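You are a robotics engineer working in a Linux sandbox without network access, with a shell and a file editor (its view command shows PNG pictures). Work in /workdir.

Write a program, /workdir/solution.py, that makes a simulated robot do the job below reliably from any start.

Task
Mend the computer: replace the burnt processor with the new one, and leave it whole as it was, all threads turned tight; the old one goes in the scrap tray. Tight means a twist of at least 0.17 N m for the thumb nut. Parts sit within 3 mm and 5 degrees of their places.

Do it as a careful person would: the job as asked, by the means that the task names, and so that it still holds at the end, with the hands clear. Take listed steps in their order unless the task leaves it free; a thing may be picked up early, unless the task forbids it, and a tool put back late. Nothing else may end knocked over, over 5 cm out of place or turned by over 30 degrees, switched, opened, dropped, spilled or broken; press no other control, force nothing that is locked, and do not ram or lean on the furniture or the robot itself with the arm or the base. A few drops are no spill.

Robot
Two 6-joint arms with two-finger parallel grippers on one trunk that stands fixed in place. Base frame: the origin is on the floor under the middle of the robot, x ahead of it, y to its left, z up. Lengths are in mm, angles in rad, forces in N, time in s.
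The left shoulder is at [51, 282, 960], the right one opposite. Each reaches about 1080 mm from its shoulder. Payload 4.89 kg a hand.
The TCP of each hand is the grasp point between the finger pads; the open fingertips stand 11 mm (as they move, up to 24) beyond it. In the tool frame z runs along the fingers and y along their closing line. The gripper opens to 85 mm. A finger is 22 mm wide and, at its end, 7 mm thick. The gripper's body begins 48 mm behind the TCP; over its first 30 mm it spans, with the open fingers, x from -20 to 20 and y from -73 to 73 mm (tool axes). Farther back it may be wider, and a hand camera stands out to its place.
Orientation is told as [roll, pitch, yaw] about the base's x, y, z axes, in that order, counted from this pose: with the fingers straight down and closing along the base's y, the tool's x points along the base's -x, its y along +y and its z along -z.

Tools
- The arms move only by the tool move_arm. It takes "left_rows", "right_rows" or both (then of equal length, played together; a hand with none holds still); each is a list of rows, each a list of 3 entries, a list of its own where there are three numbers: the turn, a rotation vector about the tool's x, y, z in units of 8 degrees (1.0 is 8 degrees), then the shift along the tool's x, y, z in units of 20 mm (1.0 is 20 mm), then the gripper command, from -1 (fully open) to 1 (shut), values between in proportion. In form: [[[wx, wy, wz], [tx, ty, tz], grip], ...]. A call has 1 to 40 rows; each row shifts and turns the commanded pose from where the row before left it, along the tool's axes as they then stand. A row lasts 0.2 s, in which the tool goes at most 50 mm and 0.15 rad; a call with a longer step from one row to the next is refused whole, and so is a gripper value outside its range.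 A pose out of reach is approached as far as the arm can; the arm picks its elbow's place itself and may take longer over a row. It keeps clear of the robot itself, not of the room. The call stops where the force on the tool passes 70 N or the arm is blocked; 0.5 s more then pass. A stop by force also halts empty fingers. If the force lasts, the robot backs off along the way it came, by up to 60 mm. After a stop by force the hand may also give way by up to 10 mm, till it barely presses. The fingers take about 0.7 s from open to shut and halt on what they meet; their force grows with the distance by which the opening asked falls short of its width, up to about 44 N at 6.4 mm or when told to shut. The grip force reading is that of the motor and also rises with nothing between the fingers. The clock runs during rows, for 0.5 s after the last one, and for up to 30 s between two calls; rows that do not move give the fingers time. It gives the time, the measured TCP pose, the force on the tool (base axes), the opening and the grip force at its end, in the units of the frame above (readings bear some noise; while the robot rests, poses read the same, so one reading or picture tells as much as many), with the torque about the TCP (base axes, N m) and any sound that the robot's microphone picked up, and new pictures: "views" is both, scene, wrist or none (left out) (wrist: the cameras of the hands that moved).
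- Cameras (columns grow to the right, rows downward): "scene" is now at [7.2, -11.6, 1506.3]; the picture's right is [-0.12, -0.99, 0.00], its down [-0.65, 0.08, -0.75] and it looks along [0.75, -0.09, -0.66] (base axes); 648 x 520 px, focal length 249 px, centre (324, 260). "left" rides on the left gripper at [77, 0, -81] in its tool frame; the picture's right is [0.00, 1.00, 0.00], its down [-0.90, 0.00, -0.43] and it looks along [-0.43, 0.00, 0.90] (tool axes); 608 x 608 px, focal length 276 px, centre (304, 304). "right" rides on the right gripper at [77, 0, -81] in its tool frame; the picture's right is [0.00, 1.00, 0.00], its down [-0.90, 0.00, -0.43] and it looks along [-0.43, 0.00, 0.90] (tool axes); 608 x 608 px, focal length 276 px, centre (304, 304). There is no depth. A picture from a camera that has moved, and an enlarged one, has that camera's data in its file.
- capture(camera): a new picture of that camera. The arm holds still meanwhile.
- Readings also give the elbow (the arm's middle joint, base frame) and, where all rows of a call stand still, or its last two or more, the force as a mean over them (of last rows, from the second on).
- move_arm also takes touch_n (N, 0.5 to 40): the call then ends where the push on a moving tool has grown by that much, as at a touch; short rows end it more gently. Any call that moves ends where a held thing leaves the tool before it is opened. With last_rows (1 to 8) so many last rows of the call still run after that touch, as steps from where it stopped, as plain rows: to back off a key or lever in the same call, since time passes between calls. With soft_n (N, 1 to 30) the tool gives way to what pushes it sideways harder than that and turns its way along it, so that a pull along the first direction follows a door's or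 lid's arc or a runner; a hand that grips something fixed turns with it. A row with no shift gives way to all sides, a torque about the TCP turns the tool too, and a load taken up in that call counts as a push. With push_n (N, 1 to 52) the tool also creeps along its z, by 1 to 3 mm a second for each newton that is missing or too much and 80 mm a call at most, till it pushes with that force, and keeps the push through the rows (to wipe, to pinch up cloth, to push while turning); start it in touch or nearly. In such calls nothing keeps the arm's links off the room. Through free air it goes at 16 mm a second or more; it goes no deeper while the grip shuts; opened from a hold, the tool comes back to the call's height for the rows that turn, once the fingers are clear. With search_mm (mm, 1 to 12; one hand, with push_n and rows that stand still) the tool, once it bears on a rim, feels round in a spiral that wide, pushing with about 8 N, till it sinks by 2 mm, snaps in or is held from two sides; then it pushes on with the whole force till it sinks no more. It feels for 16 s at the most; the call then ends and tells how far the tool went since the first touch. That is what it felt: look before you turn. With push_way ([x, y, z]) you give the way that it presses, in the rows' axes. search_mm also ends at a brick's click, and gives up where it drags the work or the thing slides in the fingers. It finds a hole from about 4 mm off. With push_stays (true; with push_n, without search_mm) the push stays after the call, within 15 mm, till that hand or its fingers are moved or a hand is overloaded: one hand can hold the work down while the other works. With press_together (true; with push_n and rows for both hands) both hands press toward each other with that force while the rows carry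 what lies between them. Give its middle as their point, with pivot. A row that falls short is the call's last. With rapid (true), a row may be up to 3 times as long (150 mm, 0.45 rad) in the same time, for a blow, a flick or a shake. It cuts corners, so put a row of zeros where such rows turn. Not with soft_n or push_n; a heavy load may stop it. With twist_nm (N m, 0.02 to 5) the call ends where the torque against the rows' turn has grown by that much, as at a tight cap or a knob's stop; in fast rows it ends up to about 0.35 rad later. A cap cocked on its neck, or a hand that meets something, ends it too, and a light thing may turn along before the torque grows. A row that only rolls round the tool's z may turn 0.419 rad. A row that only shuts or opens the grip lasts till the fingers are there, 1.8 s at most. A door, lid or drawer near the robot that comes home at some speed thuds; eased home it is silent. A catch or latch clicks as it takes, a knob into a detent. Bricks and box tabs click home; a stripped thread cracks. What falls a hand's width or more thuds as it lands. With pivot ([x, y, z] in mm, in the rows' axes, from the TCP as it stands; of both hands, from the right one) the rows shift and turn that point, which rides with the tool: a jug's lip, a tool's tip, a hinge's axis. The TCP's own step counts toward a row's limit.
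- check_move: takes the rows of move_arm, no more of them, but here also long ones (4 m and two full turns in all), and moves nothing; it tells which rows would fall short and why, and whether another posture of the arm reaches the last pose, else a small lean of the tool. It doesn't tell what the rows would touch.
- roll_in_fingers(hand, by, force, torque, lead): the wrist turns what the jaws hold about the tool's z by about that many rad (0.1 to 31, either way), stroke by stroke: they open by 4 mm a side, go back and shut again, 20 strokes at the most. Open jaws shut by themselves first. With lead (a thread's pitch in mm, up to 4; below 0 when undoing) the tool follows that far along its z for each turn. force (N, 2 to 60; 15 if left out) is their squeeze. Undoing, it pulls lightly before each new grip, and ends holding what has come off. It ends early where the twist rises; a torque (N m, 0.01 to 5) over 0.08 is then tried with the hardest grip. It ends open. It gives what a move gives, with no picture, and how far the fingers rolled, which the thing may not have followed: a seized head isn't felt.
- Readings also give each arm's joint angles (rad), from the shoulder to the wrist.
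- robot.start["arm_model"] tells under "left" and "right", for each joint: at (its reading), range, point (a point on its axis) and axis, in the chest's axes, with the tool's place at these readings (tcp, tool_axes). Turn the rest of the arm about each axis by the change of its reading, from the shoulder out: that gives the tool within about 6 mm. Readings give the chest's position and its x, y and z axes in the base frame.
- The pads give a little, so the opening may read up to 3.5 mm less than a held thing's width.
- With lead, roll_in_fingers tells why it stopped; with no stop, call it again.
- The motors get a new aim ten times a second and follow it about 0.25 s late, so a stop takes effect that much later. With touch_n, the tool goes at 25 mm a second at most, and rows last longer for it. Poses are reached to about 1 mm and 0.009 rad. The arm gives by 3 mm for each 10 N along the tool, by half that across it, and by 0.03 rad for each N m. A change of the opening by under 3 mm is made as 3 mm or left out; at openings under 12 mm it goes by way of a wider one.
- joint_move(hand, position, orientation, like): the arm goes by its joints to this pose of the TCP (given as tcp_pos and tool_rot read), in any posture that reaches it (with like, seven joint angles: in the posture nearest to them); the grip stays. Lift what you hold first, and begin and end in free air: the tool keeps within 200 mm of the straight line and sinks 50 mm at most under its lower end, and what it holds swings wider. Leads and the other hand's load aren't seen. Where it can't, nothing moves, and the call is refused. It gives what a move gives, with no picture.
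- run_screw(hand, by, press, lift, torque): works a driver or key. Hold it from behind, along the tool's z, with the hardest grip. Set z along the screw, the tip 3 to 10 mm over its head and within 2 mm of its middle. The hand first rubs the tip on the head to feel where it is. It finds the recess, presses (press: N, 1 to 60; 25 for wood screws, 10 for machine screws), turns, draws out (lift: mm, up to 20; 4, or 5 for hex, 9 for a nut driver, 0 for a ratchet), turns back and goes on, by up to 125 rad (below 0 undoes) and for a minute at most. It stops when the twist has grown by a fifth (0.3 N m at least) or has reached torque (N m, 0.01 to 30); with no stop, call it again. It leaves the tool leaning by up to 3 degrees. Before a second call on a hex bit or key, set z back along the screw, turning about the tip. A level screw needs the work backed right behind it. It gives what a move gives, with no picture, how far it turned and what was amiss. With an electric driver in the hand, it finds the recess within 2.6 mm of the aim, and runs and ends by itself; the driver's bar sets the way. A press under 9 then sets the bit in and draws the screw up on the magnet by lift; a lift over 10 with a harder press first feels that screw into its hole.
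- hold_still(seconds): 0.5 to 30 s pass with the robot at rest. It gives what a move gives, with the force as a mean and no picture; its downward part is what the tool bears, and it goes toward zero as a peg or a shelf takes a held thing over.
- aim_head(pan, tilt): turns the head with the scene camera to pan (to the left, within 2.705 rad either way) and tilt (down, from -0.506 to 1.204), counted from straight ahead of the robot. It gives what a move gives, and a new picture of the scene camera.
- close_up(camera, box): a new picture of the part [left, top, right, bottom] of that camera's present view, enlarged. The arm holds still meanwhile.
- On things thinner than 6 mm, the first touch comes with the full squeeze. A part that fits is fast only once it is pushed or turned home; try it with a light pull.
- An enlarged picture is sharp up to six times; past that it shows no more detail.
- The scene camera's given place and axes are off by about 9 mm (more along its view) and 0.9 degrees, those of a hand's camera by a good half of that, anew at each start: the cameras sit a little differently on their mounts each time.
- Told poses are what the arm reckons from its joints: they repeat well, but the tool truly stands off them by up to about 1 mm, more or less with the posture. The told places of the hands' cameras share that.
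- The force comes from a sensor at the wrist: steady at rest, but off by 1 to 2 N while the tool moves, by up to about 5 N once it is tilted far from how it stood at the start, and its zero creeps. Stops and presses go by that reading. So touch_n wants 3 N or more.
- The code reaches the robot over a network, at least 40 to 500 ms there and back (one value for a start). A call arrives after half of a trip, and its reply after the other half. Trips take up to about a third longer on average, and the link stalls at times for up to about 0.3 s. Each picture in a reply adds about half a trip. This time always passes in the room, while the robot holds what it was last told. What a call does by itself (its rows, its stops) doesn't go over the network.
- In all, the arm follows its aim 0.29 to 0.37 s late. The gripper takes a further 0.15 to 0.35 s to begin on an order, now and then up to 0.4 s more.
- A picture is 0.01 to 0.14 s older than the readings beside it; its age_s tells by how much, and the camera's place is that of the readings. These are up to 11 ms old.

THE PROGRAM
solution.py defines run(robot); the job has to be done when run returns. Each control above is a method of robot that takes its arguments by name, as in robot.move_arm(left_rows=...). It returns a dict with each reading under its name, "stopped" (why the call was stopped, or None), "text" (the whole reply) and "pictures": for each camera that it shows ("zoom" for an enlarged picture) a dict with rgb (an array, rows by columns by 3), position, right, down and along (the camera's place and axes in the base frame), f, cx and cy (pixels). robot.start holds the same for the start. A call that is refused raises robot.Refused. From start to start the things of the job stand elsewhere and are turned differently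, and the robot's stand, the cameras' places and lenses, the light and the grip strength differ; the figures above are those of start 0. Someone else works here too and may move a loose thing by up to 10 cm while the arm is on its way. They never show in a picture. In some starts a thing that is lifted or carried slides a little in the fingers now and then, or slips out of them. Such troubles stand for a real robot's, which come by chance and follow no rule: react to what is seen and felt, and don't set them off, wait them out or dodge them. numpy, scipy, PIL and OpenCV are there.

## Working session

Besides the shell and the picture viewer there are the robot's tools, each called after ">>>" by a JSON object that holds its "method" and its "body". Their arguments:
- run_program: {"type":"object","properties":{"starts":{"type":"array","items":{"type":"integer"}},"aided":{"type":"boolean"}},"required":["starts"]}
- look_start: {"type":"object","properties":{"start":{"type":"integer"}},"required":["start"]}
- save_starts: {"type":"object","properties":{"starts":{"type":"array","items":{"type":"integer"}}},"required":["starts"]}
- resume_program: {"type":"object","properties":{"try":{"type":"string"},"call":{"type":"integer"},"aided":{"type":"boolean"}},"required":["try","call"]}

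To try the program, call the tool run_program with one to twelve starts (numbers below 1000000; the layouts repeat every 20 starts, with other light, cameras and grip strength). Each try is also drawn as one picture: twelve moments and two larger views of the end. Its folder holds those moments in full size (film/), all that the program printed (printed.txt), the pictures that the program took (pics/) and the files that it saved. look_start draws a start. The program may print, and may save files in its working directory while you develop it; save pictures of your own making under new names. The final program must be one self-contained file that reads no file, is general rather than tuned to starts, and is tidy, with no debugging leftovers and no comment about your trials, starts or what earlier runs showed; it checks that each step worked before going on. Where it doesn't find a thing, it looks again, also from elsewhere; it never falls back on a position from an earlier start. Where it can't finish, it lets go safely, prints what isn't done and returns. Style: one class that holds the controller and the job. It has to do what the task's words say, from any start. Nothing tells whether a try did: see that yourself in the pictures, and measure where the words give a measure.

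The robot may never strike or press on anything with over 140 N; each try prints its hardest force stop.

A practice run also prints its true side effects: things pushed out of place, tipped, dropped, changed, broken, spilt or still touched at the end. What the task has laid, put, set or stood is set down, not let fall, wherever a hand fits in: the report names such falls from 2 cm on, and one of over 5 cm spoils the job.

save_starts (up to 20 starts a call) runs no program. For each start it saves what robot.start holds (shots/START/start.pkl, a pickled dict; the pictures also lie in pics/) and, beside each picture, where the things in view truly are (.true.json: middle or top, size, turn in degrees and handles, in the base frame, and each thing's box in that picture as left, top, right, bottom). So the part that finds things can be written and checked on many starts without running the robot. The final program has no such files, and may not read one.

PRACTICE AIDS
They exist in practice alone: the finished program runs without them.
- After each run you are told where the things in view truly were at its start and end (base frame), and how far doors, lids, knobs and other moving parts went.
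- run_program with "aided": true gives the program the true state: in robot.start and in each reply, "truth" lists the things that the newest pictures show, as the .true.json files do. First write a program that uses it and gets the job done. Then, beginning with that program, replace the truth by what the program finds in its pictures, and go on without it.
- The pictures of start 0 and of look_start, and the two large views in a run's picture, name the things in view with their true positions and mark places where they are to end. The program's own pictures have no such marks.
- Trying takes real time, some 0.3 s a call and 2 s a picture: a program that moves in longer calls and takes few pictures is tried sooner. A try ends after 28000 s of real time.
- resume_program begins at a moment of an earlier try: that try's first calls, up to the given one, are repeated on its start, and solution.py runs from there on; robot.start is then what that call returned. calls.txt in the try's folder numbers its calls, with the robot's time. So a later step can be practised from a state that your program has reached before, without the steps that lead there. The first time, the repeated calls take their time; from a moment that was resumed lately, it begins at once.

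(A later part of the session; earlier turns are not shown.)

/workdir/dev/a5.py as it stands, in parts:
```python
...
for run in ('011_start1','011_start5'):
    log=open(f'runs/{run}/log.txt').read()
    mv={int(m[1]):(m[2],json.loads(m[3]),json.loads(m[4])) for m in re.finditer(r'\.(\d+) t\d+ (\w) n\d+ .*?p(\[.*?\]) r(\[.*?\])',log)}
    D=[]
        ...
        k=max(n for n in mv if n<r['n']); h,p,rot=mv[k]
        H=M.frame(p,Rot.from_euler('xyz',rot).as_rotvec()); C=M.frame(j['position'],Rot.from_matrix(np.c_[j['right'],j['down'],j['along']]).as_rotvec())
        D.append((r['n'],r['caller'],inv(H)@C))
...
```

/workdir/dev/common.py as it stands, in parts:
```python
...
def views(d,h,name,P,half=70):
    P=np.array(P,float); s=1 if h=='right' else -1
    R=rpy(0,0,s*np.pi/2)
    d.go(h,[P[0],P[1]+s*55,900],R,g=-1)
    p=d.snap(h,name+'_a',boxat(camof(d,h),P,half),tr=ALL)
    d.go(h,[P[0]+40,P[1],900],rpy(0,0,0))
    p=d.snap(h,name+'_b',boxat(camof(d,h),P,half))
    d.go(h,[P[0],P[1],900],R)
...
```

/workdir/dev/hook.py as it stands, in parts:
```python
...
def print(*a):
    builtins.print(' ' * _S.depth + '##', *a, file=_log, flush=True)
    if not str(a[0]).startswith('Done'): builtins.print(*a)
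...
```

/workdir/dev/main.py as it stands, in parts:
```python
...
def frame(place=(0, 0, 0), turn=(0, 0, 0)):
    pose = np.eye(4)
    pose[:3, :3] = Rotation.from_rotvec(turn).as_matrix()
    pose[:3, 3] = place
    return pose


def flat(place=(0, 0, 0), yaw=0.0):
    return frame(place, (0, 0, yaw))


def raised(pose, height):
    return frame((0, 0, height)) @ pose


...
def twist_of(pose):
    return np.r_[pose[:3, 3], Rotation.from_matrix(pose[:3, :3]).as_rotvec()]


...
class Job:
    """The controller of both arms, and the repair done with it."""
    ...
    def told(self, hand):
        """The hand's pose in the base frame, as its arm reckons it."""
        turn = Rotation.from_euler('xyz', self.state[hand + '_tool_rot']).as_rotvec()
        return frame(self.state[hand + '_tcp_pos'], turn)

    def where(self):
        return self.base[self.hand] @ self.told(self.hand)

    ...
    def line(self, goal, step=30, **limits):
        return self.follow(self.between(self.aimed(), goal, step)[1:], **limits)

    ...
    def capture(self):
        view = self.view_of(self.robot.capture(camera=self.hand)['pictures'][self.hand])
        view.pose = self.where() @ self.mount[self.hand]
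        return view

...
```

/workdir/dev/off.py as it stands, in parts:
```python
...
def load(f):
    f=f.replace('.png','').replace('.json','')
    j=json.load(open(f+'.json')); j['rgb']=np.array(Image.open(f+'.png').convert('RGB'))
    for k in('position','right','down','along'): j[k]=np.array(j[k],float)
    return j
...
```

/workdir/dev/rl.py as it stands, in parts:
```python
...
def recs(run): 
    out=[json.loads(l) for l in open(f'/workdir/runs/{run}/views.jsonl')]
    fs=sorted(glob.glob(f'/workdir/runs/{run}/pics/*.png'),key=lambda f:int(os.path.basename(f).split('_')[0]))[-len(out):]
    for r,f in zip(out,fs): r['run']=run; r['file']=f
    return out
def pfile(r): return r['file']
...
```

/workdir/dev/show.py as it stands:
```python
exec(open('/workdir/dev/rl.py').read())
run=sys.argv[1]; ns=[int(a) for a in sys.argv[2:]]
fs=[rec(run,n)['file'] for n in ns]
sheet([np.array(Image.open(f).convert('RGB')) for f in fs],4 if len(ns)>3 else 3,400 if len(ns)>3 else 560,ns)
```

```bash
cd /workdir; ls runs/011_start5 runs/011_start5/film; cat runs/011_start5/printed.txt | cut -c1-250; for f in dev/e*.py; do echo "== $f"; grep -n "roll_in\|twist_nm" $f | cut -c1-200; done; python3 - <<'E'
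import json
for l in open('runs/011_start5/views.jsonl'):
    r=json.loads(l)
    if r['truth']: print(r['n'], json.dumps(r['truth'])[:1500]); break
E
grep -n "roll_in" runs/00*/printed.txt runs/010*/printed.txt | head -20 | cut -c1-400
```

```text
runs/011_start5:
calls.txt
film
film.png
log.txt
pics
printed.txt
solution.py
views.jsonl

runs/011_start5/film:
00_0s.png
01_40s.png
02_83s.png
03_126s.png
04_183s.png
05_268s.png
06_333s.png
07_462s.png
08_638s.png
09_787s.png
10_924s.png
11_1081s.png
== dev/e1.py
== dev/e2.py
27:        d.last=robot.roll_in_fingers(hand=h,by=-12,lead=-1.0,force=25,torque=0.5); d.show(h,'roll'); 
== dev/e3.py
15:        d.last=robot.roll_in_fingers(hand=h,by=-25,lead=-1.0,force=25,torque=0.5); d.show(h,'roll'); 
== dev/e4.py
== dev/e5.py
== dev/e6.py
== dev/e7.py
== dev/e8.py
10:        turn(d,h,5.6,twist_nm=0.1)
6 [{"name": "new processor", "centre": [905.0, 250.0, 760.0], "size": [40.0, 40.0, 6.0], "yaw": -90.0, "tilt": 0, "foot_top_z": [757.0, 763.0]}, {"name": "copper cooler", "centre": [755.0, 80.0, 798.0], "size": [100.0, 56.0, 38.0], "yaw": -90.0, "tilt": 0, "foot_top_z": [779.0, 818.0]}, {"name": "cooler fan", "centre": [755.0, 80.0, 811.0], "size": [50.0, 50.0, 12.0], "yaw": -90.0, "tilt": 0, "foot_top_z": [805.0, 817.0]}, {"name": "clamp bar", "centre": [755.0, 80.0, 821.0], "size": [104.0, 16.0, 6.0], "yaw": -90.0, "tilt": 0, "foot_top_z": [818.0, 824.0]}, {"name": "thumb nut", "centre": [755.0, 122.0, 831.0], "size": [25.0, 24.0, 15.0], "yaw": -90.0, "tilt": 0, "foot_top_z": [824.0, 839.0]}, {"name": "thumb nut", "centre": [755.0, 38.0, 831.0], "size": [25.0, 24.0, 15.0], "yaw": -90.0, "tilt": 0, "foot_top_z": [824.0, 839.0]}, {"name": "retro scrap", "top": [915.0, -110.0, 753.0], "size": [94.0, 79.0], "yaw": -90.0}, {"name": "computer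 mainboard", "centre": [780.0, 70.0, 791.0], "size": [190.0, 190.0, 85.0], "yaw": -90.0, "tilt": 0, "foot_top_z": [749.0, 834.0]}, {"name": "scrap tray", "centre": [915.0, -110.0, 760.0], "size": [100.0, 85.0, 22.0], "yaw": -90.0, "tilt": 0, "foot_top_z": [749.0, 771.0]}, {"name": "computer work board", "centre": [815.0, 80.0, 748.0], "size": [550.0, 320.0, 17.0], "yaw": -90.0, "tilt": 0, "foot_top_z": [740.0, 757.0]}, {"name": "computer leaflet", "centre": [1139.0, 99.0, 873.0], "size": [420.0, 193.0, 265.0], "yaw": -87.0, "tilt": 0, "foot_top
```

```bash
cd /workdir; cat dev/e2.py | sed -n 15,40p; cat dev/e8.py; for r in runs/00[3-9]_start0 runs/010_start0; do echo "== $r"; grep -i -A3 "roll\|twist" $r/printed.txt | cut -c1-330 | head -14; done
```

```text
    for o in [85,70,56,40,24,0]:
        d.go(h,[750,-310,780],R)
        d.setgrip(h,G(o))
        d.snap(h,'fing_%d'%o)
        d.go(h,[750,-310,755],R,step=1.5,touch_n=3,tag='touch %d'%o)
    d.go(h,[750,-310,900],R,g=G(40))
    R=rpy(0,0,np.pi/2)
    d.go(h,[755,-162,900],R)
    d.go(h,[755,-162,852],R)
    d.go(h,[755,-162,852],R)
    p=d.snap(h,'nut_before'); d.snap(h,'nut_before_z',[204,280,404,480])
    for k in range(2):
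        d.last=robot.roll_in_fingers(hand=h,by=-12,lead=-1.0,force=25,torque=0.5); d.show(h,'roll'); 
        d.snap(h,'nut_%d'%k,[204,280,404,480]); d.last.update(truth=d.reply['truth']); tr(d,['nut'])
BOX=[154,220,454,520]
def run(robot):
    robot.start.update(robot.hold_still(seconds=0.5)); d=Dev(robot); h='right'
    d.grip[h]=1
    p=np.array([754.5,-161.9,857.0]); R=rpy(0,0,np.pi/2)
    d.go(h,p,R)
    j=d.last[h+'_joint angles'][6]
    turn(d,h,-2.8-j)
    for k in range(10):
        turn(d,h,5.6,twist_nm=0.1)
        print(d.last['stopped'],d.last['right_wrist_torque'])
        d.snap(h,'on_%d'%k,BOX,tr=['nut'])
        if d.last['stopped']: break
        d.setgrip(h,G(34))
        p=p-[0,0,0.9]
        d.go(h,p)
        turn(d,h,-5.6)
        d.setgrip(h,1)
    d.last=robot.hold_still(seconds=0.5); d.show(h,'hold')
    d.setgrip(h,G(34)); j=d.last[h+'_joint angles'][6]
    turn(d,h,-2.0-j); d.last=robot.hold_still(seconds=0.5); d.show(h,'zero'); d.setgrip(h,1)
    for k in range(30):
        turn(d,h,0.06,step=0.03)
        if k%5==4: d.snap(h,'tight_%d'%k,BOX,tr=['nut'])
    print('wall',time.time()-d.w0)
== runs/003_start0
roll | t 115.0 pos [754.2, -161.9, 854.0] rot [0.007, -0.005, 1.005] F [0.0, -0.4, -0.2] T [0.06, 0.01, -0.03] open 36.1 gf 0.1 stop None
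      ['fingers rolled: -12.008', 'strokes: 5']
   T {'name': 'thumb nut', 'centre': [755.0, -78.0, 831.0], 'size': [25.0, 24.0, 15.0], 'yaw': -90.0, 'tilt': 0, 'foot_top_z': [824.0, 839.0]}
   T {'name': 'thumb nut', 'centre': [755.0, -162.0, 833.0], 'size': [25.0, 24.0, 15.0], 'yaw': -123.0, 'tilt': 0, 'foot_top_z': [825.0, 840.0]}
roll | t 180.2 pos [754.1, -162.1, 856.3] rot [0.019, -0.002, 0.433] F [-0.3, -0.5, -0.5] T [0.06, -0.05, -0.02] open 36.1 gf 0.0 stop None
      ['fingers rolled: -12.008', 'strokes: 6']
   T {'name': 'thumb nut', 'centre': [755.0, -78.0, 831.0], 'size': [25.0, 24.0, 15.0], 'yaw': -90.0, 'tilt': 0, 'foot_top_z': [824.0, 839.0]}
   T {'name': 'thumb nut', 'centre': [755.0, -162.0, 835.0], 'size': [25.0, 24.0, 15.0], 'yaw': -156.0, 'tilt': 0, 'foot_top_z': [827.0, 842.0]}
== runs/004_start0
roll |t 280.6 p [754.3, -162.1, 864.1] r [0.0, -0.01, 2.873] F [-0.1, -0.8, -0.8] Tz -0.03 o 23.5 gf 43.4 stop it has come off its thread and is still held
      ['fingers rolled: -15.01', 'strokes: 6']
   T ['thumb nut', [755.0, -78.0, 831.0], [25.0, 24.0, 15.0], -90.0, 0, [824.0, 839.0]]
   T ['thumb nut', [755.0, -162.0, 842.0], [25.0, 24.0, 15.0], -16.0, 2, [834.0, 850.0]]
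wall 170.34625816345215
== runs/005_start0
== runs/006_start0
== runs/007_start0
== runs/008_start0
== runs/009_start0
== runs/010_start0
```

```bash
cd /workdir; python3 dev/show.py 011_start5 651 670 647 628; echo
```

```text
(no output)
```

View /tmp/m.png

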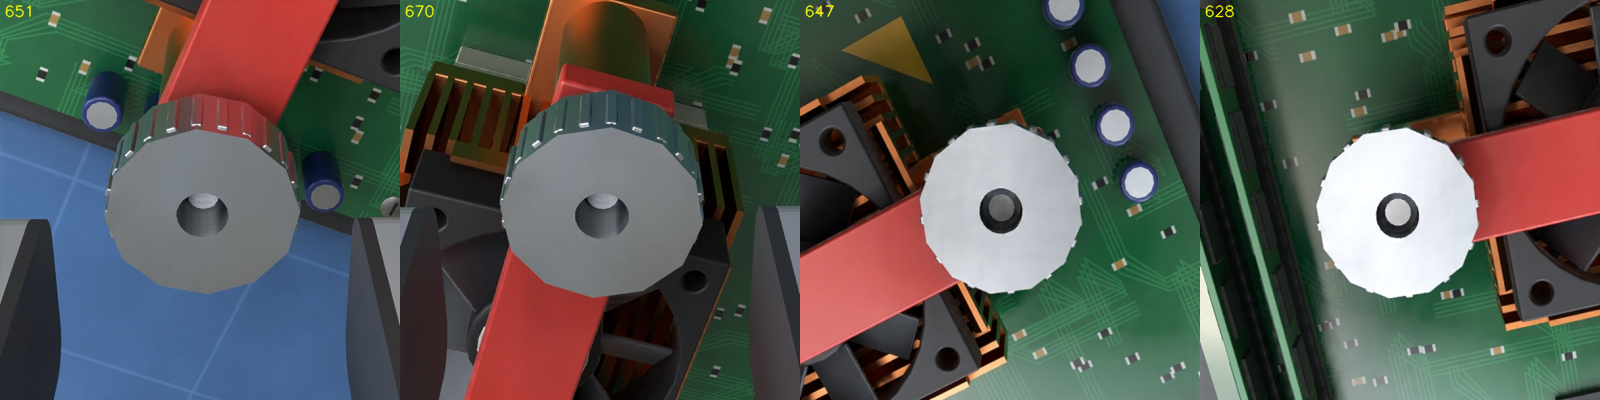

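```bash
cd /workdir; cut -c1-170 runs/010_start0/printed.txt | tail -75; grep -n -A12 "def turn" dev/lib.py dev/librun.py dev/common.py | head -30
```

```text
dev/common.py:2:def turn(d,h,a,g=None,step=0.4,pre=[],post=[],**kw):
dev/common.py-3-    g=d.grip[h] if g is None else g
dev/common.py-4-    n=int(np.ceil(abs(a)/step))
dev/common.py-5-    rows=pre+[[[0,0,a/n/np.radians(8)],Z,g]]*n+post
dev/common.py-6-    d.last=d.r.move_arm(**{h+'_rows':rows},**kw)
dev/common.py-7-    p,R=d.cmd[h]; d.cmd[h]=(p,R@Rot.from_rotvec([0,0,a]).as_matrix())
dev/common.py-8-    if d.last['stopped']:
dev/common.py-9-        Q=d.pose(h)[1]; rv=Rot.from_matrix(R.T@Q).as_rotvec(); ang=np.arctan2((R.T@Q)[1,0],(R.T@Q)[0,0])
dev/common.py-10-        d.cmd[h]=(p,R@Rot.from_rotvec([0,0,ang]).as_matrix())
dev/common.py-11-    d.grip[h]=rows[-1][2]
dev/common.py-12-    d.show(h,'turn %.2f j6=%.2f'%(a,d.last[h+'_joint angles'][6]))
dev/common.py-13-Z=[0,0,0]
dev/common.py-14-ALL=['bar','fan','cooler','processor']
```

```bash
cd /workdir; ls -la runs/010_start0 runs/009_start0 | head -40; for r in 009 010; do echo == $r; wc runs/${r}_start0/*.txt; done; tail -70 runs/010_start0/log.txt | cut -c1-170
```

```text
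runs/009_start0:
total 13024
drwxr-xr-x  4 agent agent    4096 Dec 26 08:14 .
drwxr-xr-x 18 agent agent    4096 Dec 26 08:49 ..
-rw-r--r--  1 agent agent    2447 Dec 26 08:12 bar_hover.json
-rw-r--r--  1 agent agent  465909 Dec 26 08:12 bar_hover.png
-rw-r--r--  1 agent agent    2528 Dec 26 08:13 bar_in.json
-rw-r--r--  1 agent agent  470271 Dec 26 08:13 bar_in.png
-rw-r--r--  1 agent agent    6082 Jan  1  1970 calls.txt
-rw-r--r--  1 agent agent    2440 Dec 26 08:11 cooler_hover.json
-rw-r--r--  1 agent agent  475180 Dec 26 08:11 cooler_hover.png
-rw-r--r--  1 agent agent    2521 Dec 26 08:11 cooler_in.json
-rw-r--r--  1 agent agent  471594 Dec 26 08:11 cooler_in.png
-rw-r--r--  1 agent agent    2446 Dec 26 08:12 fan_hover.json
-rw-r--r--  1 agent agent  522392 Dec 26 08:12 fan_hover.png
-rw-r--r--  1 agent agent    2527 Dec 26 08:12 fan_in.json
-rw-r--r--  1 agent agent  522047 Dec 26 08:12 fan_in.png
-rw-r--r--  1 agent agent    2528 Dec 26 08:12 fan_rel.json
-rw-r--r--  1 agent agent  525055 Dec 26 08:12 fan_rel.png
drwxr-xr-x  2 agent agent    4096 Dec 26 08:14 film
-rw-r--r--  1 agent agent 1536980 Jan  1  1970 film.png
-rw-r--r--  1 agent agent   16015 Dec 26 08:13 log.txt
-rw-r--r--  1 agent agent    2869 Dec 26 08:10 new_grip.json
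-rw-r--r--  1 agent agent  449396 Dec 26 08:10 new_grip.png
-rw-r--r--  1 agent agent    2784 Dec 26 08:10 new_hover.json
-rw-r--r--  1 agent agent  452036 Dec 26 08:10 new_hover.png
-rw-r--r--  1 agent agent    2452 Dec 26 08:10 new_in.json
-rw-r--r--  1 agent agent  500111 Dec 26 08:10 new_in.png
-rw-r--r--  1 agent agent    2530 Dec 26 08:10 new_in2.json
-rw-r--r--  1 agent agent  499949 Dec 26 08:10 new_in2.png
-rw-r--r--  1 agent agent    2451 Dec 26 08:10 new_over.json
-rw-r--r--  1 agent agent  507804 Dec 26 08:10 new_over.png
-rw-r--r--  1 agent agent    2783 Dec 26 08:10 new_wide.json
-rw-r--r--  1 agent agent  502523 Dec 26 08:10 new_wide.png
-rw-r--r--  1 agent agent    2446 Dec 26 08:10 newin_a.json
-rw-r--r--  1 agent agent  462571 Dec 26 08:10 newin_a.png
-rw-r--r--  1 agent agent    2445 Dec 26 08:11 newin_b.json
-rw-r--r--  1 agent agent  516244 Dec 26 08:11 newin_b.png
-rw-r--r--  1 agent agent    2443 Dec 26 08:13 nut_hover.json
-rw-r--r--  1 agent agent  464061 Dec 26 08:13 nut_hover.png
== 009
  297  1188  6082 runs/009_start0/calls.txt
  126  3016 16015 runs/009_start0/log.txt
    0     0     0 runs/009_start0/printed.txt
  423  4204 22097 total
== 010
  379  1516  7810 runs/010_start0/calls.txt
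  102  2038 11183 runs/010_start0/log.txt
    0     0     0 runs/010_start0/printed.txt
  481  3554 18993 total
turn -5.60 j6=-2.79 |t 510.1 p [754.5, -160.5, 853.7] r [-0.003, 0.0, 2.969] F [-0.6, -0.4, -0.8] Tz -0.02 o 33.9 gf 0.0 stop 
 grip 1.00 |t 511.4 p [754.3, -161.6, 853.7] r [0.0, 0.0, 2.969] F [-1.0, -2.7, -0.1] Tz -0.02 o 24.1 gf 44.2 stop 
turn 5.60 j6=2.81 |t 515.4 p [754.5, -161.4, 852.9] r [0.0, -0.002, -2.636] F [0.0, -4.1, -0.4] Tz 0.0 o 24.1 gf 43.8 stop 
None [0.1, 0.08, 0.0]
   T ['thumb nut', [790.0, -300.0, 756.0], [25.0, 24.0, 15.0], -96.0, 0, [749.0, 764.0]]
   T ['thumb nut', [755.0, -162.0, 833.0], [25.0, 24.0, 15.0], 102.0, 0, [825.0, 840.0]]
 grip 0.20 |t 516.9 p [754.5, -161.2, 854.1] r [0.002, 0.003, -2.632] F [0.2, -0.3, -0.9] Tz -0.03 o 33.9 gf 0.0 stop 
 go [ 754.5 -161.9  852.5] |t 517.9 p [754.5, -161.2, 852.8] r [0.002, 0.003, -2.632] F [0.1, -0.4, -1.0] Tz -0.02 o 33.9 gf 0.2 stop 
turn -5.60 j6=-2.80 |t 521.4 p [754.7, -161.1, 852.4] r [-0.005, 0.0, 2.97] F [-0.2, 0.0, -0.7] Tz -0.02 o 33.9 gf 0.1 stop 
 grip 1.00 |t 522.9 p [754.6, -161.6, 852.5] r [-0.003, 0.0, 2.97] F [-0.9, -1.8, -0.2] Tz -0.02 o 24.1 gf 43.7 stop 
turn 5.60 j6=2.81 |t 526.5 p [754.4, -161.5, 851.7] r [0.0, 0.0, -2.635] F [0.2, -4.2, -0.3] Tz 0.01 o 24.1 gf 44.2 stop 
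None [0.09, 0.14, 0.01]
   T ['thumb nut', [790.0, -300.0, 756.0], [25.0, 24.0, 15.0], -96.0, 0, [749.0, 764.0]]
   T ['thumb nut', [755.0, -162.0, 832.0], [25.0, 24.0, 15.0], 138.0, 0, [824.0, 839.0]]
 grip 0.20 |t 528.9 p [754.4, -161.5, 851.7] r [0.002, 0.002, -2.639] F [-0.2, -0.2, -0.7] Tz -0.02 o 33.9 gf 0.1 stop 
 go [ 754.5 -161.9  851.6] |t 529.8 p [754.8, -160.6, 851.8] r [0.002, 0.002, -2.63] F [-0.4, -0.1, -0.7] Tz -0.01 o 33.9 gf 0.1 stop 
turn -5.60 j6=-2.79 |t 533.3 p [754.6, -161.0, 851.6] r [-0.003, 0.0, 2.967] F [-0.1, 0.0, -0.5] Tz -0.03 o 33.9 gf 0.0 stop 
 grip 1.00 |t 534.6 p [754.4, -161.4, 851.5] r [0.0, 0.0, 2.967] F [-0.8, -1.7, 0.3] Tz -0.01 o 24.1 gf 43.6 stop 
turn 5.60 j6=1.33 |t 538.0 p [754.4, -161.5, 851.1] r [-0.002, -0.001, -1.154] F [-1.6, -1.0, 0.2] Tz -0.16 o 23.5 gf 43.5 stop stopped in row 12 (right hand): the torque
stopped in row 12 (right hand): the torque grew by the amount asked; the commanded pose is now the measured one [0.03, 0.02, -0.16]
   T ['thumb nut', [790.0, -300.0, 756.0], [25.0, 24.0, 15.0], -96.0, 0, [749.0, 764.0]]
   T ['thumb nut', [755.0, -162.0, 831.0], [25.0, 24.0, 15.0], -102.0, 0, [824.0, 839.0]]
hold |t 539.5 p [754.4, -161.5, 851.1] r [-0.001, -0.002, -1.15] F [-0.6, 0.0, -0.7] Tz -0.06 o 23.5 gf 43.9 stop 
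 grip 0.20 |t 540.8 p [754.4, -161.5, 851.1] r [-0.001, -0.002, -1.15] F [-0.2, -0.5, -0.7] Tz -0.04 o 33.9 gf 0.1 stop 
turn -3.33 j6=-2.01 |t 543.4 p [754.5, -161.6, 851.1] r [0.002, 0.0, 2.182] F [0.4, 0.0, -0.5] Tz -0.03 o 33.9 gf 0.1 stop 
zero |t 544.4 p [754.5, -161.7, 851.1] r [0.002, 0.0, 2.178] F [0.1, -0.1, -0.3] Tz -0.02 o 33.9 gf 0.0 stop 
 grip 1.00 |t 545.8 p [754.5, -161.7, 851.1] r [0.0, 0.0, 2.178] F [-1.6, -0.4, 0.2] Tz -0.06 o 24.9 gf 44.1 stop 
turn 0.06 j6=-1.95 |t 546.9 p [754.5, -161.7, 851.1] r [0.0, 0.0, 2.12] F [-0.8, 0.0, -0.5] Tz 0.0 o 24.4 gf 44.2 stop 
turn 0.06 j6=-1.89 |t 548.0 p [754.5, -161.8, 851.1] r [0.0, 0.002, 2.06] F [-0.1, -0.3, -0.4] Tz -0.02 o 24.1 gf 44.1 stop 
turn 0.06 j6=-1.83 |t 549.1 p [754.5, -161.8, 851.1] r [0.002, 0.002, 2.005] F [-1.0, -0.4, 0.3] Tz 0.08 o 24.1 gf 43.7 stop 
turn 0.06 j6=-1.77 |t 550.2 p [754.4, -161.8, 851.1] r [0.002, 0.002, 1.944] F [0.2, -0.8, -0.4] Tz 0.11 o 24.1 gf 43.8 stop 
turn 0.06 j6=-1.71 |t 551.3 p [754.4, -161.8, 851.1] r [0.0, 0.002, 1.88] F [0.2, -0.6, -0.6] Tz 0.11 o 23.5 gf 43.9 stop 
   T ['thumb nut', [790.0, -300.0, 756.0], [25.0, 24.0, 15.0], -96.0, 0, [749.0, 764.0]]
   T ['thumb nut', [755.0, -162.0, 831.0], [25.0, 24.0, 15.0], -109.0, 0, [823.0, 839.0]]
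turn 0.06 j6=-1.65 |t 552.9 p [754.4, -161.8, 851.1] r [0.0, 0.002, 1.825] F [-1.4, -0.3, 0.1] Tz 0.16 o 23.5 gf 44.0 stop 
turn 0.06 j6=-1.59 |t 554.0 p [754.4, -161.7, 851.1] r [0.0, 0.001, 1.766] F [1.2, -0.3, -0.4] Tz 0.15 o 23.5 gf 43.4 stop 
turn 0.06 j6=-1.53 |t 555.1 p [754.4, -161.7, 851.1] r [-0.002, 0.002, 1.703] F [-0.3, -0.1, -0.4] Tz 0.19 o 23.5 gf 43.8 stop 
turn 0.06 j6=-1.47 |t 556.2 p [754.3, -161.7, 851.1] r [-0.002, 0.002, 1.647] F [0.3, 0.2, -0.8] Tz 0.25 o 24.1 gf 44.0 stop 
turn 0.06 j6=-1.41 |t 557.3 p [754.3, -161.7, 851.1] r [0.0, 0.002, 1.588] F [0.2, 0.4, -1.0] Tz 0.29 o 24.1 gf 43.0 stop 
   T ['thumb nut', [790.0, -300.0, 756.0], [25.0, 24.0, 15.0], -96.0, 0, [749.0, 764.0]]
   T ['thumb nut', [755.0, -162.0, 831.0], [25.0, 24.0, 15.0], -124.0, 0, [823.0, 838.0]]
turn 0.06 j6=-1.35 |t 558.9 p [754.3, -161.7, 851.1] r [-0.002, 0.004, 1.529] F [1.2, -0.8, -0.7] Tz 0.31 o 24.1 gf 43.6 stop 
turn 0.06 j6=-1.30 |t 560.0 p [754.3, -161.7, 851.1] r [-0.002, 0.004, 1.473] F [0.8, 0.1, -0.8] Tz 0.33 o 24.1 gf 44.0 stop 
turn 0.06 j6=-1.24 |t 561.1 p [754.4, -161.6, 851.1] r [0.0, 0.003, 1.41] F [0.1, -0.7, -0.7] Tz 0.42 o 24.1 gf 44.1 stop 
turn 0.06 j6=-1.18 |t 562.2 p [754.4, -161.6, 851.1] r [0.0, 0.003, 1.354] F [0.9, 0.0, -0.4] Tz 0.4 o 24.1 gf 43.8 stop 
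turn 0.06 j6=-1.12 |t 563.3 p [754.4, -161.5, 851.0] r [0.002, 0.003, 1.295] F [0.8, -0.4, -0.8] Tz 0.39 o 24.4 gf 43.9 stop 
   T ['thumb nut', [790.0, -300.0, 756.0], [25.0, 24.0, 15.0], -96.0, 0, [749.0, 764.0]]
   T ['thumb nut', [755.0, -162.0, 831.0], [25.0, 24.0, 15.0], -138.0, 0, [823.0, 838.0]]
turn 0.06 j6=-1.06 |t 564.9 p [754.4, -161.4, 851.0] r [0.002, 0.002, 1.23] F [-1.4, 0.1, 0.9] Tz 0.39 o 24.4 gf 43.4 stop 
turn 0.06 j6=-0.99 |t 566.0 p [754.4, -161.4, 851.0] r [0.0, 0.002, 1.171] F [-0.6, -0.6, -0.4] Tz 0.33 o 24.9 gf 44.1 stop 
turn 0.06 j6=-0.93 |t 567.1 p [754.5, -161.4, 851.0] r [0.0, 0.002, 1.109] F [0.7, -1.2, -1.0] Tz 0.25 o 24.9 gf 43.8 stop 
turn 0.06 j6=-0.87 |t 568.2 p [754.5, -161.3, 850.9] r [0.0, 0.002, 1.047] F [-0.4, -0.1, 0.2] Tz 0.22 o 24.9 gf 43.5 stop 
turn 0.06 j6=-0.81 |t 569.4 p [754.5, -161.3, 850.9] r [0.0, 0.002, 0.988] F [-0.6, -0.4, -0.2] Tz 0.18 o 24.9 gf 43.5 stop 
   T ['thumb nut', [790.0, -300.0, 756.0], [25.0, 24.0, 15.0], -96.0, 0, [749.0, 764.0]]
   T ['thumb nut', [755.0, -162.0, 831.0], [25.0, 24.0, 15.0], -139.0, 0, [823.0, 838.0]]
turn 0.06 j6=-0.75 |t 570.9 p [754.6, -161.3, 850.9] r [0.0, 0.002, 0.923] F [-0.6, -0.3, -0.5] Tz 0.1 o 24.9 gf 44.0 stop 
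turn 0.06 j6=-0.69 |t 572.0 p [754.6, -161.3, 850.9] r [0.0, 0.002, 0.864] F [0.8, -0.3, -0.6] Tz 0.03 o 24.4 gf 44.1 stop 
turn 0.06 j6=-0.62 |t 573.1 p [754.6, -161.3, 850.9] r [0.0, 0.002, 0.799] F [-0.7, -0.1, -0.2] Tz -0.07 o 24.4 gf 43.8 stop 
turn 0.06 j6=-0.56 |t 574.3 p [754.7, -161.3, 850.9] r [0.0, 0.002, 0.74] F [0.1, -0.4, -0.4] Tz 0.07 o 24.1 gf 43.5 stop 
turn 0.06 j6=-0.52 |t 575.4 p [754.7, -161.3, 850.9] r [0.0, 0.002, 0.69] F [0.0, -0.6, -0.7] Tz 0.31 o 24.1 gf 44.3 stop 
   T ['thumb nut', [790.0, -300.0, 756.0], [25.0, 24.0, 15.0], -96.0, 0, [749.0, 764.0]]
   T ['thumb nut', [755.0, -162.0, 831.0], [25.0, 24.0, 15.0], -139.0, 0, [823.0, 838.0]]
turn 0.06 j6=-0.46 |t 576.9 p [754.8, -161.2, 850.9] r [0.0, 0.0, 0.635] F [-0.2, -0.6, -0.1] Tz 0.42 o 24.1 gf 43.8 stop 
turn 0.06 j6=-0.40 |t 578.0 p [754.9, -161.2, 850.9] r [0.0, 0.0, 0.573] F [-0.3, -0.3, -0.7] Tz 0.38 o 24.4 gf 43.4 stop 
turn 0.06 j6=-0.33 |t 579.2 p [754.9, -161.2, 850.8] r [0.0, 0.0, 0.508] F [0.2, -0.4, -0.2] Tz 0.31 o 24.9 gf 44.0 stop 
turn 0.06 j6=-0.27 |t 580.3 p [754.7, -161.4, 850.8] r [0.0, -0.002, 0.447] F [0.1, -0.3, -0.4] Tz 0.27 o 24.9 gf 43.6 stop 
turn 0.06 j6=-0.21 |t 581.4 p [754.9, -161.3, 850.7] r [-0.003, 0.002, 0.386] F [-0.6, -0.4, -0.3] Tz 0.23 o 24.9 gf 43.4 stop 
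   T ['thumb nut', [790.0, -300.0, 756.0], [25.0, 24.0, 15.0], -96.0, 0, [749.0, 764.0]]
   T ['thumb nut', [755.0, -162.0, 831.0], [25.0, 24.0, 15.0], -141.0, 0, [823.0, 838.0]]
wall 296.9592547416687
```

```bash
cd /workdir; cat > dev/e9.py <<'E'

def run(robot):
    import builtins
    j = Job(robot); j.hand = 'right'
    rng = np.random.default_rng(1)
    def err(goal):
        e = twist_of(inv(goal) @ j.where()); e[:3] = (j.where() - goal)[:3, 3]
        return ' '.join('%5.1f' % v for v in e * (1, 1, 1, 1000, 1000, 1000))
    def rest():
        j.state = robot.hold_still(seconds=0.5)
    for k in range(8):
        goal = flat((760 + rng.uniform(-40, 40), -200 + rng.uniform(-60, 60), 900), rng.choice([0, np.pi / 2, -np.pi / 2]))
        j.aim['right'] = j.told('right')
        j.line(raised(goal, 30))
        print('far ', err(raised(goal, 30))); rest(); print('  r1', err(raised(goal, 30))); rest(); print('  r2', err(raised(goal, 30)))
        for h in (20, 16, 12, 8, 4):
            if k % 2: j.aim['right'] = j.told('right')
            j.line(raised(goal, h), 6)
            a = err(raised(goal, h)); rest(); print(' ', 'anch' if k % 2 else 'keep', h, a, ' | ', err(raised(goal, h)))
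        j.line(raised(goal, -10), 2.5, touch_n=4)
        a = err(raised(goal, -10)); rest(); print('  low   ', a, ' | ', err(raised(goal, -10)))
    print(robot.capture(camera='right').keys())
E
cat dev/main.py dev/e9.py > solution.py
```

```text
(no output)
```

>>> {"method": "run_program", "body": {"starts": [0,5], "aided": true}}

```text
start 0: the program ran to its end; ended at 144 s after 121 calls; force stops 0; side effects: none; picture: runs/012_start0/film.png
truly, at the start (base frame, mm): new processor middle [905.0, 50.0, 760.0], turned -90.0 degrees; copper cooler middle [755.0, -120.0, 798.0], turned -90.0 degrees; cooler fan middle [755.0, -120.0, 811.0], turned -90.0 degrees; clamp bar middle [755.0, -120.0, 821.0], turned -90.0 degrees; thumb nut middle [755.0, -78.0, 831.0], turned -90.0 degrees; thumb nut middle [755.0, -162.0, 831.0], turned -90.0 degrees; retro scrap top [915.0, -310.0, 753.0], turned -90.0 degrees
truly, at the end (base frame, mm): new processor middle [905.0, 50.0, 760.0], turned -90.0 degrees; copper cooler middle [755.0, -120.0, 798.0], turned -90.0 degrees; cooler fan middle [755.0, -120.0, 811.0], turned -90.0 degrees; clamp bar middle [755.0, -120.0, 821.0], turned -90.0 degrees; thumb nut middle [755.0, -78.0, 831.0], turned -90.0 degrees; thumb nut middle [755.0, -162.0, 831.0], turned -90.0 degrees; retro scrap top [915.0, -310.0, 753.0], turned -90.0 degrees; computer mainboard middle [780.0, -130.0, 791.0], turned -90.0 degrees; computer work board middle [815.0, -120.0, 748.0], turned -90.0 degrees; scrap tray middle [915.0, -310.0, 760.0], turned -90.0 degrees; computer leaflet middle [1122.0, -48.0, 873.0], turned -95.0 degrees
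 -2.0  -9.0   4.8
  keep 20  -0.3   0.4  -1.2  -2.0  -9.0   4.8  |   -0.4   0.4  -1.1  -2.0  -9.0   4.8
  keep 16  -0.5   0.4  -1.3  -2.0  -9.0   4.8  |   -0.4   0.4  -1.3  -2.0  -9.0   4.8
  keep 12  -0.4   0.5  -1.2  -2.0  -9.0   4.8  |   -0.3   0.5  -1.1  -2.0  -9.0   4.8
  keep 8  -0.4   0.3  -1.1  -2.0  -9.0   4.8  |   -0.4   0.3  -1.1  -2.0  -9.0   4.8
  keep 4  -0.3   0.3  -1.5  -2.0  -9.0   4.8  |   -0.3   0.3  -1.4  -2.0  -9.0   4.8
  low     -0.3   0.3  -1.0  -2.0  -9.0   4.8  |   -0.4   0.3  -0.8  -2.0  -9.0   4.8
far   -0.2  -0.4  -0.1   0.0   0.0   0.0
  r1  -0.1  -0.5  -0.1   2.0   0.0   0.0
  r2  -0.1  -0.5   0.0   2.0   0.0   0.0
  anch 20  -0.1  -0.5   0.3   2.0   0.0   0.0  |   -0.1  -0.5   0.3   2.0   0.0   0.0
  anch 16  -0.2   0.4  -0.8   0.0   2.0   0.0  |   -0.2   0.2  -0.8   2.0   0.0   0.0
  anch 12  -0.2   0.5   0.1   2.0   0.0   0.0  |   -0.2   0.5   0.3   2.0   0.0   0.0
  anch 8   0.0  -0.6   0.3  -9.0   2.0   0.0  |   -0.1  -0.6   0.5  -7.0   2.0   0.0
  anch 4   0.7   0.4  -0.7   2.0   0.0   0.0  |    0.5   0.6  -0.4   2.0   0.0   0.0
  low      0.8   0.4   0.0   2.0   0.0   0.0  |    0.8   0.4   0.1   2.0   0.0   0.0
far   -0.4  -0.2  -0.4   2.0   0.0   0.2
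  r1  -0.3  -0.1  -0.7   2.0  -0.0  -1.8
  r2  -0.3  -0.1  -0.7   2.0  -0.0  -1.8
  keep 20  -0.4   0.0  -0.8   0.0   0.0  -1.8  |   -0.5  -0.1  -0.9   2.0  -0.0  -1.8
  keep 16  -0.4  -0.1  -0.8   0.0   0.0  -1.8  |   -0.5  -0.1  -0.8   2.0  -0.0  -1.8
  keep 12  -0.7  -0.2  -0.9   2.0  -0.0  -1.8  |   -0.6  -0.2  -0.8   2.0  -0.0  -1.8
  keep 8  -0.6  -0.1  -1.0   2.0  -0.0  -1.8  |   -0.5  -0.1  -0.8   2.0  -0.0  -1.8
  keep 4  -0.5   0.0  -1.0   2.0  -0.0  -1.8  |   -0.5   0.0  -0.8   2.0  -0.0  -1.8
  low     -0.3   0.1   0.0   0.0   0.0  -1.8  |   -0.4   0.1   0.0   2.0  -0.0  -1.8
far    0.1  -0.8  -0.7   0.0   2.0  -1.8
  r1   0.1  -0.8  -0.2   2.0  -0.0  -1.8
  r2   0.1  -0.8  -0.2   2.0  -0.0  -1.8
  anch 20  -0.9   0.2  -0.3   2.0  -0.0  -1.8  |   -0.9   0.2  -0.2   2.0  -0.0  -1.8
  anch 16   1.0   0.0   0.1  -9.0   2.0   5.2  |    0.8   0.0  -0.1  -7.0   2.0   5.2
  anch 12  -0.3   0.1   0.4   2.0   0.0   5.2  |   -0.4   0.1   0.4   2.0   0.0   5.2
  anch 8  -0.5   0.2   0.0   2.0  -0.0  -3.8  |   -0.5   0.2   0.2   0.0   0.0  -3.8
  anch 4   0.4   0.0  -0.9   2.0  -0.0  -3.8  |    0.4   0.1  -0.7   2.0  -0.0  -3.8
  low      0.4   0.1  -0.1   2.0  -0.0  -3.8  |    0.4   0.1   0.0   2.0  -0.0  -3.8
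dict_keys(['stopped', 'text', 'taken', 'truth', 'pictures'])

start 5: the program ran to its end; ended at 148 s after 121 calls; force stops 0; side effects: none; picture: runs/012_start5/film.png
truly, at the start (base frame, mm): new processor middle [905.0, 250.0, 760.0], turned -90.0 degrees; copper cooler middle [755.0, 80.0, 798.0], turned -90.0 degrees; cooler fan middle [755.0, 80.0, 811.0], turned -90.0 degrees; clamp bar middle [755.0, 80.0, 821.0], turned -90.0 degrees; thumb nut middle [755.0, 122.0, 831.0], turned -90.0 degrees; thumb nut middle [755.0, 38.0, 831.0], turned -90.0 degrees; retro scrap top [915.0, -110.0, 753.0], turned -90.0 degrees; scrap tray middle [915.0, -110.0, 760.0], turned -90.0 degrees; computer mainboard middle [780.0, 70.0, 791.0], turned -90.0 degrees
truly, at the end (base frame, mm): new processor middle [905.0, 250.0, 760.0], turned -90.0 degrees; copper cooler middle [755.0, 80.0, 798.0], turned -90.0 degrees; cooler fan middle [755.0, 80.0, 811.0], turned -90.0 degrees; clamp bar middle [755.0, 80.0, 821.0], turned -90.0 degrees; thumb nut middle [755.0, 122.0, 831.0], turned -90.0 degrees; thumb nut middle [755.0, 38.0, 831.0], turned -90.0 degrees; retro scrap top [915.0, -110.0, 753.0], turned -90.0 degrees; scrap tray middle [915.0, -110.0, 760.0], turned -90.0 degrees; computer mainboard middle [780.0, 70.0, 791.0], turned -90.0 degrees; computer work board middle [815.0, 80.0, 748.0], turned -90.0 degrees
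 -0.0   3.0   5.8
  keep 20   0.1   0.2  -0.4  -0.0   3.0   5.8  |    0.0   0.2  -0.3  -0.0   3.0   5.8
  keep 16   0.2   0.1  -0.8  -2.0   3.0   5.8  |    0.3   0.1  -0.7  -0.0   3.0   5.8
  keep 12  -0.4   0.1   0.2  -0.0   3.0   5.8  |   -0.2   0.0   0.0  -0.0   3.0   5.8
  keep 8  -0.2   0.2   0.1  -0.0   3.0   5.8  |   -0.3   0.2   0.1  -0.0   3.0   5.8
  keep 4   0.0   0.3  -0.1  -0.0   3.0   5.8  |   -0.1   0.3  -0.1  -0.0   3.0   5.8
  low     -0.1   0.3  -0.2  -2.0   3.0   5.8  |   -0.1   0.3  -0.1  -0.0   3.0   5.8
far   -0.6  -0.5  -1.0   7.0   2.0  -5.0
  r1  -0.6  -0.3  -1.1   5.0   2.0  -7.0
  r2  -0.6  -0.3  -1.1   5.0   2.0  -7.0
  anch 20   0.5  -0.2   0.5  -3.0   1.0   2.0  |    0.4  -0.2   0.6  -3.0   1.0   2.0
  anch 16   0.0  -0.2   0.2  -3.0   1.0   2.0  |    0.0  -0.2   0.2  -3.0   1.0   2.0
  anch 12  -0.1   0.6   0.0   5.0   2.0   2.0  |   -0.1   0.5  -0.3   5.0   2.0   2.0
  anch 8  -0.2  -0.4  -0.4  -2.0  -7.0   2.0  |   -0.2  -0.3  -0.2  -2.0  -7.0   2.0
  anch 4   0.2  -0.1   0.3  -3.0   2.0  -7.0  |    0.1  -0.1   0.3  -3.0   2.0  -7.0
  low      0.3   0.8   0.6  -3.0   2.0  -7.0  |    0.3   0.8   0.7  -3.0   2.0  -7.0
far   -0.6  -1.3   0.1   0.0  -5.0   0.2
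  r1  -0.6  -1.1   0.2  -0.0  -5.0  -3.8
  r2  -0.6  -1.1   0.2  -0.0  -5.0  -3.8
  keep 20  -0.3  -1.2   0.3  -0.0  -5.0  -3.8  |   -0.4  -1.2  -0.4  -0.0  -5.0  -3.8
  keep 16  -0.3  -1.0  -0.4  -0.0  -5.0  -3.8  |   -0.3  -1.1  -0.3  -0.0  -5.0  -3.8
  keep 12  -0.3  -1.1   0.2  -0.0  -5.0  -3.8  |   -0.2  -1.1   0.2  -0.0  -5.0  -3.8
  keep 8  -0.5  -1.0   0.1  -0.0  -5.0  -3.8  |   -0.4  -1.0   0.3  -0.0  -5.0  -3.8
  keep 4  -0.6  -1.3  -0.1  -0.0  -5.0  -3.8  |   -0.7  -1.3   0.1  -0.0  -5.0  -3.8
  low     -0.3  -1.2  -0.2  -0.0  -5.0  -3.8  |   -0.3  -1.2  -0.2  -0.0  -5.0  -3.8
far    0.0   0.2  -0.4  -0.0   3.0   5.2
  r1   0.3   0.6   0.0   2.0   3.0   5.2
  r2   0.3   0.6   0.0   2.0   3.0   5.2
  anch 20  -0.8  -0.4   0.2   2.0   3.0   5.2  |   -0.7  -0.4   0.3   2.0   3.0   5.2
  anch 16   0.4   0.6   0.6   2.0  -5.0  -3.8  |    0.3   0.6   0.5   2.0  -5.0  -3.8
  anch 12  -0.3  -0.7  -0.5  -7.0   4.0  -3.8  |   -0.4  -0.7  -0.5  -9.0   2.0  -3.8
  anch 8   0.0   0.3  -0.1   2.0  -5.0   5.2  |   -0.1   0.3  -0.1   2.0  -5.0   5.2
  anch 4  -0.1   0.5  -0.1   2.0   4.0  -3.8  |    0.0   0.6   0.1   0.0   4.0  -3.8
  low      0.0   0.6   0.5   0.0   4.0  -3.8  |    0.0   0.6   0.6   0.0   4.0  -3.8
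dict_keys(['stopped', 'text', 'taken', 'truth', 'pictures'])
```

```bash
cd /workdir; cat > dev/a6.py <<'E'
exec(open('/workdir/dev/rl.py').read())
import re
from scipy.spatial.transform import Rotation as Rot
run=sys.argv[1]
log=open(f'runs/{run}/log.txt').read()
mv={int(m[1]):(m[2],json.loads(m[3]),json.loads(m[4]),m[0][:28]) for m in re.finditer(r'\.(\d+) t\d+ (\w) n\d+ .*?p(\[.*?\]) r(\[.*?\])',log)}
for r in recs(run)[:46]:
    j=json.load(open(pfile(r).replace('.png','.json')))
    k=max(n for n in mv if n<r['n']); h,p,rot,txt=mv[k]
    H=M.frame(p,Rot.from_euler('xyz',rot).as_rotvec()); C=M.frame(j['position'],Rot.from_matrix(np.c_[j['right'],j['down'],j['along']]).as_rotvec())
    D=inv(H)@C
    print(r['n'],os.path.basename(pfile(r)),h,r['caller'],D[:3,3].round(1),(D[:3,2]*1000).round(0),(D[:3,0]*1000).round(0),rot)
E
python3 dev/a6.py 011_start5
```

```text
6 006_right.png r calibrate [-75.8  -1.2  79.8] [ 430.   -1. -903.] [  -0. 1000.   -1.] [-0.005, 0.005, 0.0]
8 009_right.png r calibrate [-75.7  -1.4  80.2] [ 430.   -1. -903.] [   0. 1000.   -1.] [0.005, -0.005, -0.008]
10 011_right.png r calibrate [-77.8  -1.4  79.9] [ 429.   -1. -903.] [   1. 1000.   -1.] [0.005, 0.004, 1.105]
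12 014_right.png r calibrate [-78.9   0.1  80. ] [ 430.    0. -903.] [   1. 1000.    1.] [0.005, 0.003, 2.203]
14 016_right.png r calibrate [-76.6  -1.8  79.6] [ 430.    0. -903.] [  -2. 1000.   -1.] [0.004, -0.45, -0.01]
16 019_right.png r calibrate [-74.7   0.3  79.7] [ 430.   -1. -903.] [  -2. 1000.   -2.] [-0.001, -0.002, -1.102]
18 021_right.png r calibrate [-76.4   1.8  80.1] [ 432.    1. -902.] [  -2. 1000.   -0.] [-0.002, -0.002, -2.197]
21 025_left.png l calibrate [-76.   -0.1  82.5] [ 429.   -1. -903.] [  -0. 1000.   -1.] [0.0, 0.001, -0.002]
23 027_left.png l calibrate [-76.   -0.2  83.4] [ 429.   -1. -903.] [  -1. 1000.   -2.] [0.0, -0.001, -0.002]
25 030_left.png l calibrate [-76.4  -0.9  82.8] [ 428.    0. -904.] [   0. 1000.    0.] [0.0, 0.007, 1.098]
27 032_left.png l calibrate [-77.3  -0.8  82.5] [ 430.    1. -903.] [   1. 1000.    1.] [0.004, 0.007, 2.206]
29 035_left.png l calibrate [-75.9   0.1  82.1] [ 430.   -0. -903.] [  -2. 1000.   -1.] [0.005, -0.45, 0.003]
31 037_left.png l calibrate [-76.3   0.8  82.4] [ 431.   -1. -902.] [  -1. 1000.   -2.] [0.0, -0.005, -1.091]
33 040_left.png l calibrate [-77.1   0.8  82.9] [ 432.    1. -902.] [  -1. 1000.    0.] [-0.002, 0.0, -2.197]
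35 043_zoom.png l inspect [-76.8   0.9  82.4] [ 433.    0. -901.] [  -0. 1000.    0.] [0.0, -0.003, -1.562]
37 045_zoom.png l inspect [-76.6   1.1  82.8] [ 431.   -2. -902.] [  -0. 1000.   -2.] [0.004, -0.002, -1.571]
39 048_zoom.png l inspect [-76.7   1.3  82.6] [ 432.   -1. -902.] [  -0. 1000.   -1.] [0.002, -0.002, -1.571]
41 051_zoom.png l inspect [-76.7  -1.4  82.6] [ 429.    2. -903.] [  -2. 1000.    1.] [0.0, -0.002, 1.544]
43 053_zoom.png l inspect [-77.2  -0.9  83. ] [ 429.    2. -903.] [  -1. 1000.    1.] [-0.005, -0.002, 1.572]
46 057_zoom.png r inspect [-76.    1.2  79.7] [ 431.    1. -902.] [  -1. 1000.    1.] [0.001, -0.005, -1.813]
48 060_zoom.png r inspect [-75.5   1.2  80.8] [ 431.   -1. -902.] [   0. 1000.   -0.] [0.002, 0.005, -1.717]
50 062_zoom.png r inspect [-75.8   1.1  80.2] [ 431.   -1. -902.] [  -1. 1000.   -1.] [0.0, -0.007, -1.566]
52 065_zoom.png r inspect [-75.5   0.7  79.9] [ 431.   -2. -902.] [  -0. 1000.   -2.] [0.178, 0.096, -1.473]
55 069_zoom.png l inspect [-76.9  -0.8  83. ] [ 428.   -1. -904.] [   0. 1000.   -1.] [0.005, -0.004, 1.539]
58 073_zoom.png r inspect [-75.5   1.2  80.1] [ 431.   -0. -902.] [  -1. 1000.   -1.] [-0.002, -0.002, -1.642]
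60 076_zoom.png r inspect [-75.5   0.6  80.4] [ 431.    0. -902.] [   0. 1000.    0.] [-0.004, -0.003, -1.574]
64 080_zoom.png r grip [-76.7   2.3  80.2] [ 432.   -0. -902.] [  -1. 1000.   -1.] [0.0, -0.007, -2.374]
109 134_zoom.png r check_hold [-76.1  -1.6  80.1] [ 429.   -0. -903.] [  -1. 1000.   -1.] [-0.002, 0.002, -0.006]
116 142_zoom.png l inspect [-76.9   1.1  82. ] [ 433.    1. -901.] [  -1. 1000.    0.] [-0.002, 0.004, -1.565]
120 146_zoom.png l grip [-77.8  -0.   82.8] [ 431.    0. -902.] [   0. 1000.    1.] [0.004, -0.005, -3.028]
163 195_zoom.png l check_hold [-76.   -0.1  82.7] [ 430.   -0. -903.] [  -0. 1000.   -0.] [0.0, -0.003, 0.005]
169 201_zoom.png l inspect [-77.2  -0.6  82.8] [ 428.   -0. -904.] [  -0. 1000.   -1.] [0.002, -0.002, 1.576]
174 207_zoom.png l grip [-76.8  -1.2  82.8] [ 428.    0. -904.] [  -1. 1000.   -0.] [-0.014, 0.033, 1.574]
181 214_zoom.png l inspect [-76.8  -1.4  82.7] [ 429.    1. -903.] [  -0. 1000.    1.] [0.004, -0.004, 1.576]
186 219_zoom.png l grip [-77.   -1.1  82.9] [ 429.    1. -903.] [  -1. 1000.    0.] [-0.035, -0.052, 1.598]
196 230_zoom.png l check_hold [-76.7  -1.3  83. ] [ 428.    1. -904.] [  -0. 1000.    1.] [-0.002, 0.003, 1.572]
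202 237_zoom.png l inspect [-76.9  -1.   82.8] [ 429.    0. -903.] [   1. 1000.    1.] [-0.001, 0.002, 1.573]
207 242_zoom.png l grip [-76.8  -0.9  82.6] [ 429.   -1. -903.] [   1. 1000.   -0.] [0.002, -0.007, 1.573]
217 252_zoom.png l check_hold [-76.9  -1.1  83.1] [ 428.   -0. -904.] [   0. 1000.   -0.] [0.002, -0.004, 1.574]
223 259_zoom.png l inspect [-77.2  -0.9  82.8] [ 430.    2. -903.] [  -1. 1000.    2.] [-0.004, 0.002, 1.581]
227 263_zoom.png l grip [-77.2  -0.9  82.9] [ 430.    1. -903.] [  -1. 1000.    1.] [0.017, 0.019, 1.581]
237 274_zoom.png l check_hold [-76.5  -1.1  82.8] [ 428.    0. -904.] [   0. 1000.    0.] [-0.005, 0.0, 1.571]
243 280_zoom.png l inspect [-76.6  -1.1  82.6] [ 430.    1. -903.] [   1. 1000.    2.] [-0.009, -0.003, 1.573]
249 287_zoom.png r grip [-78.4  -1.5  80.1] [ 428.    2. -904.] [  -1. 1000.    1.] [0.004, 0.001, 1.566]
256 294_zoom.png r inspect [-78.3  -0.9  79.9] [ 429.    2. -903.] [  -0. 1000.    2.] [-0.184, -0.072, 1.567]
260 298_zoom.png r check_hold [-76.   -1.7  79.9] [ 430.   -0. -903.] [  -1. 1000.   -1.] [0.003, -0.103, -0.016]
```

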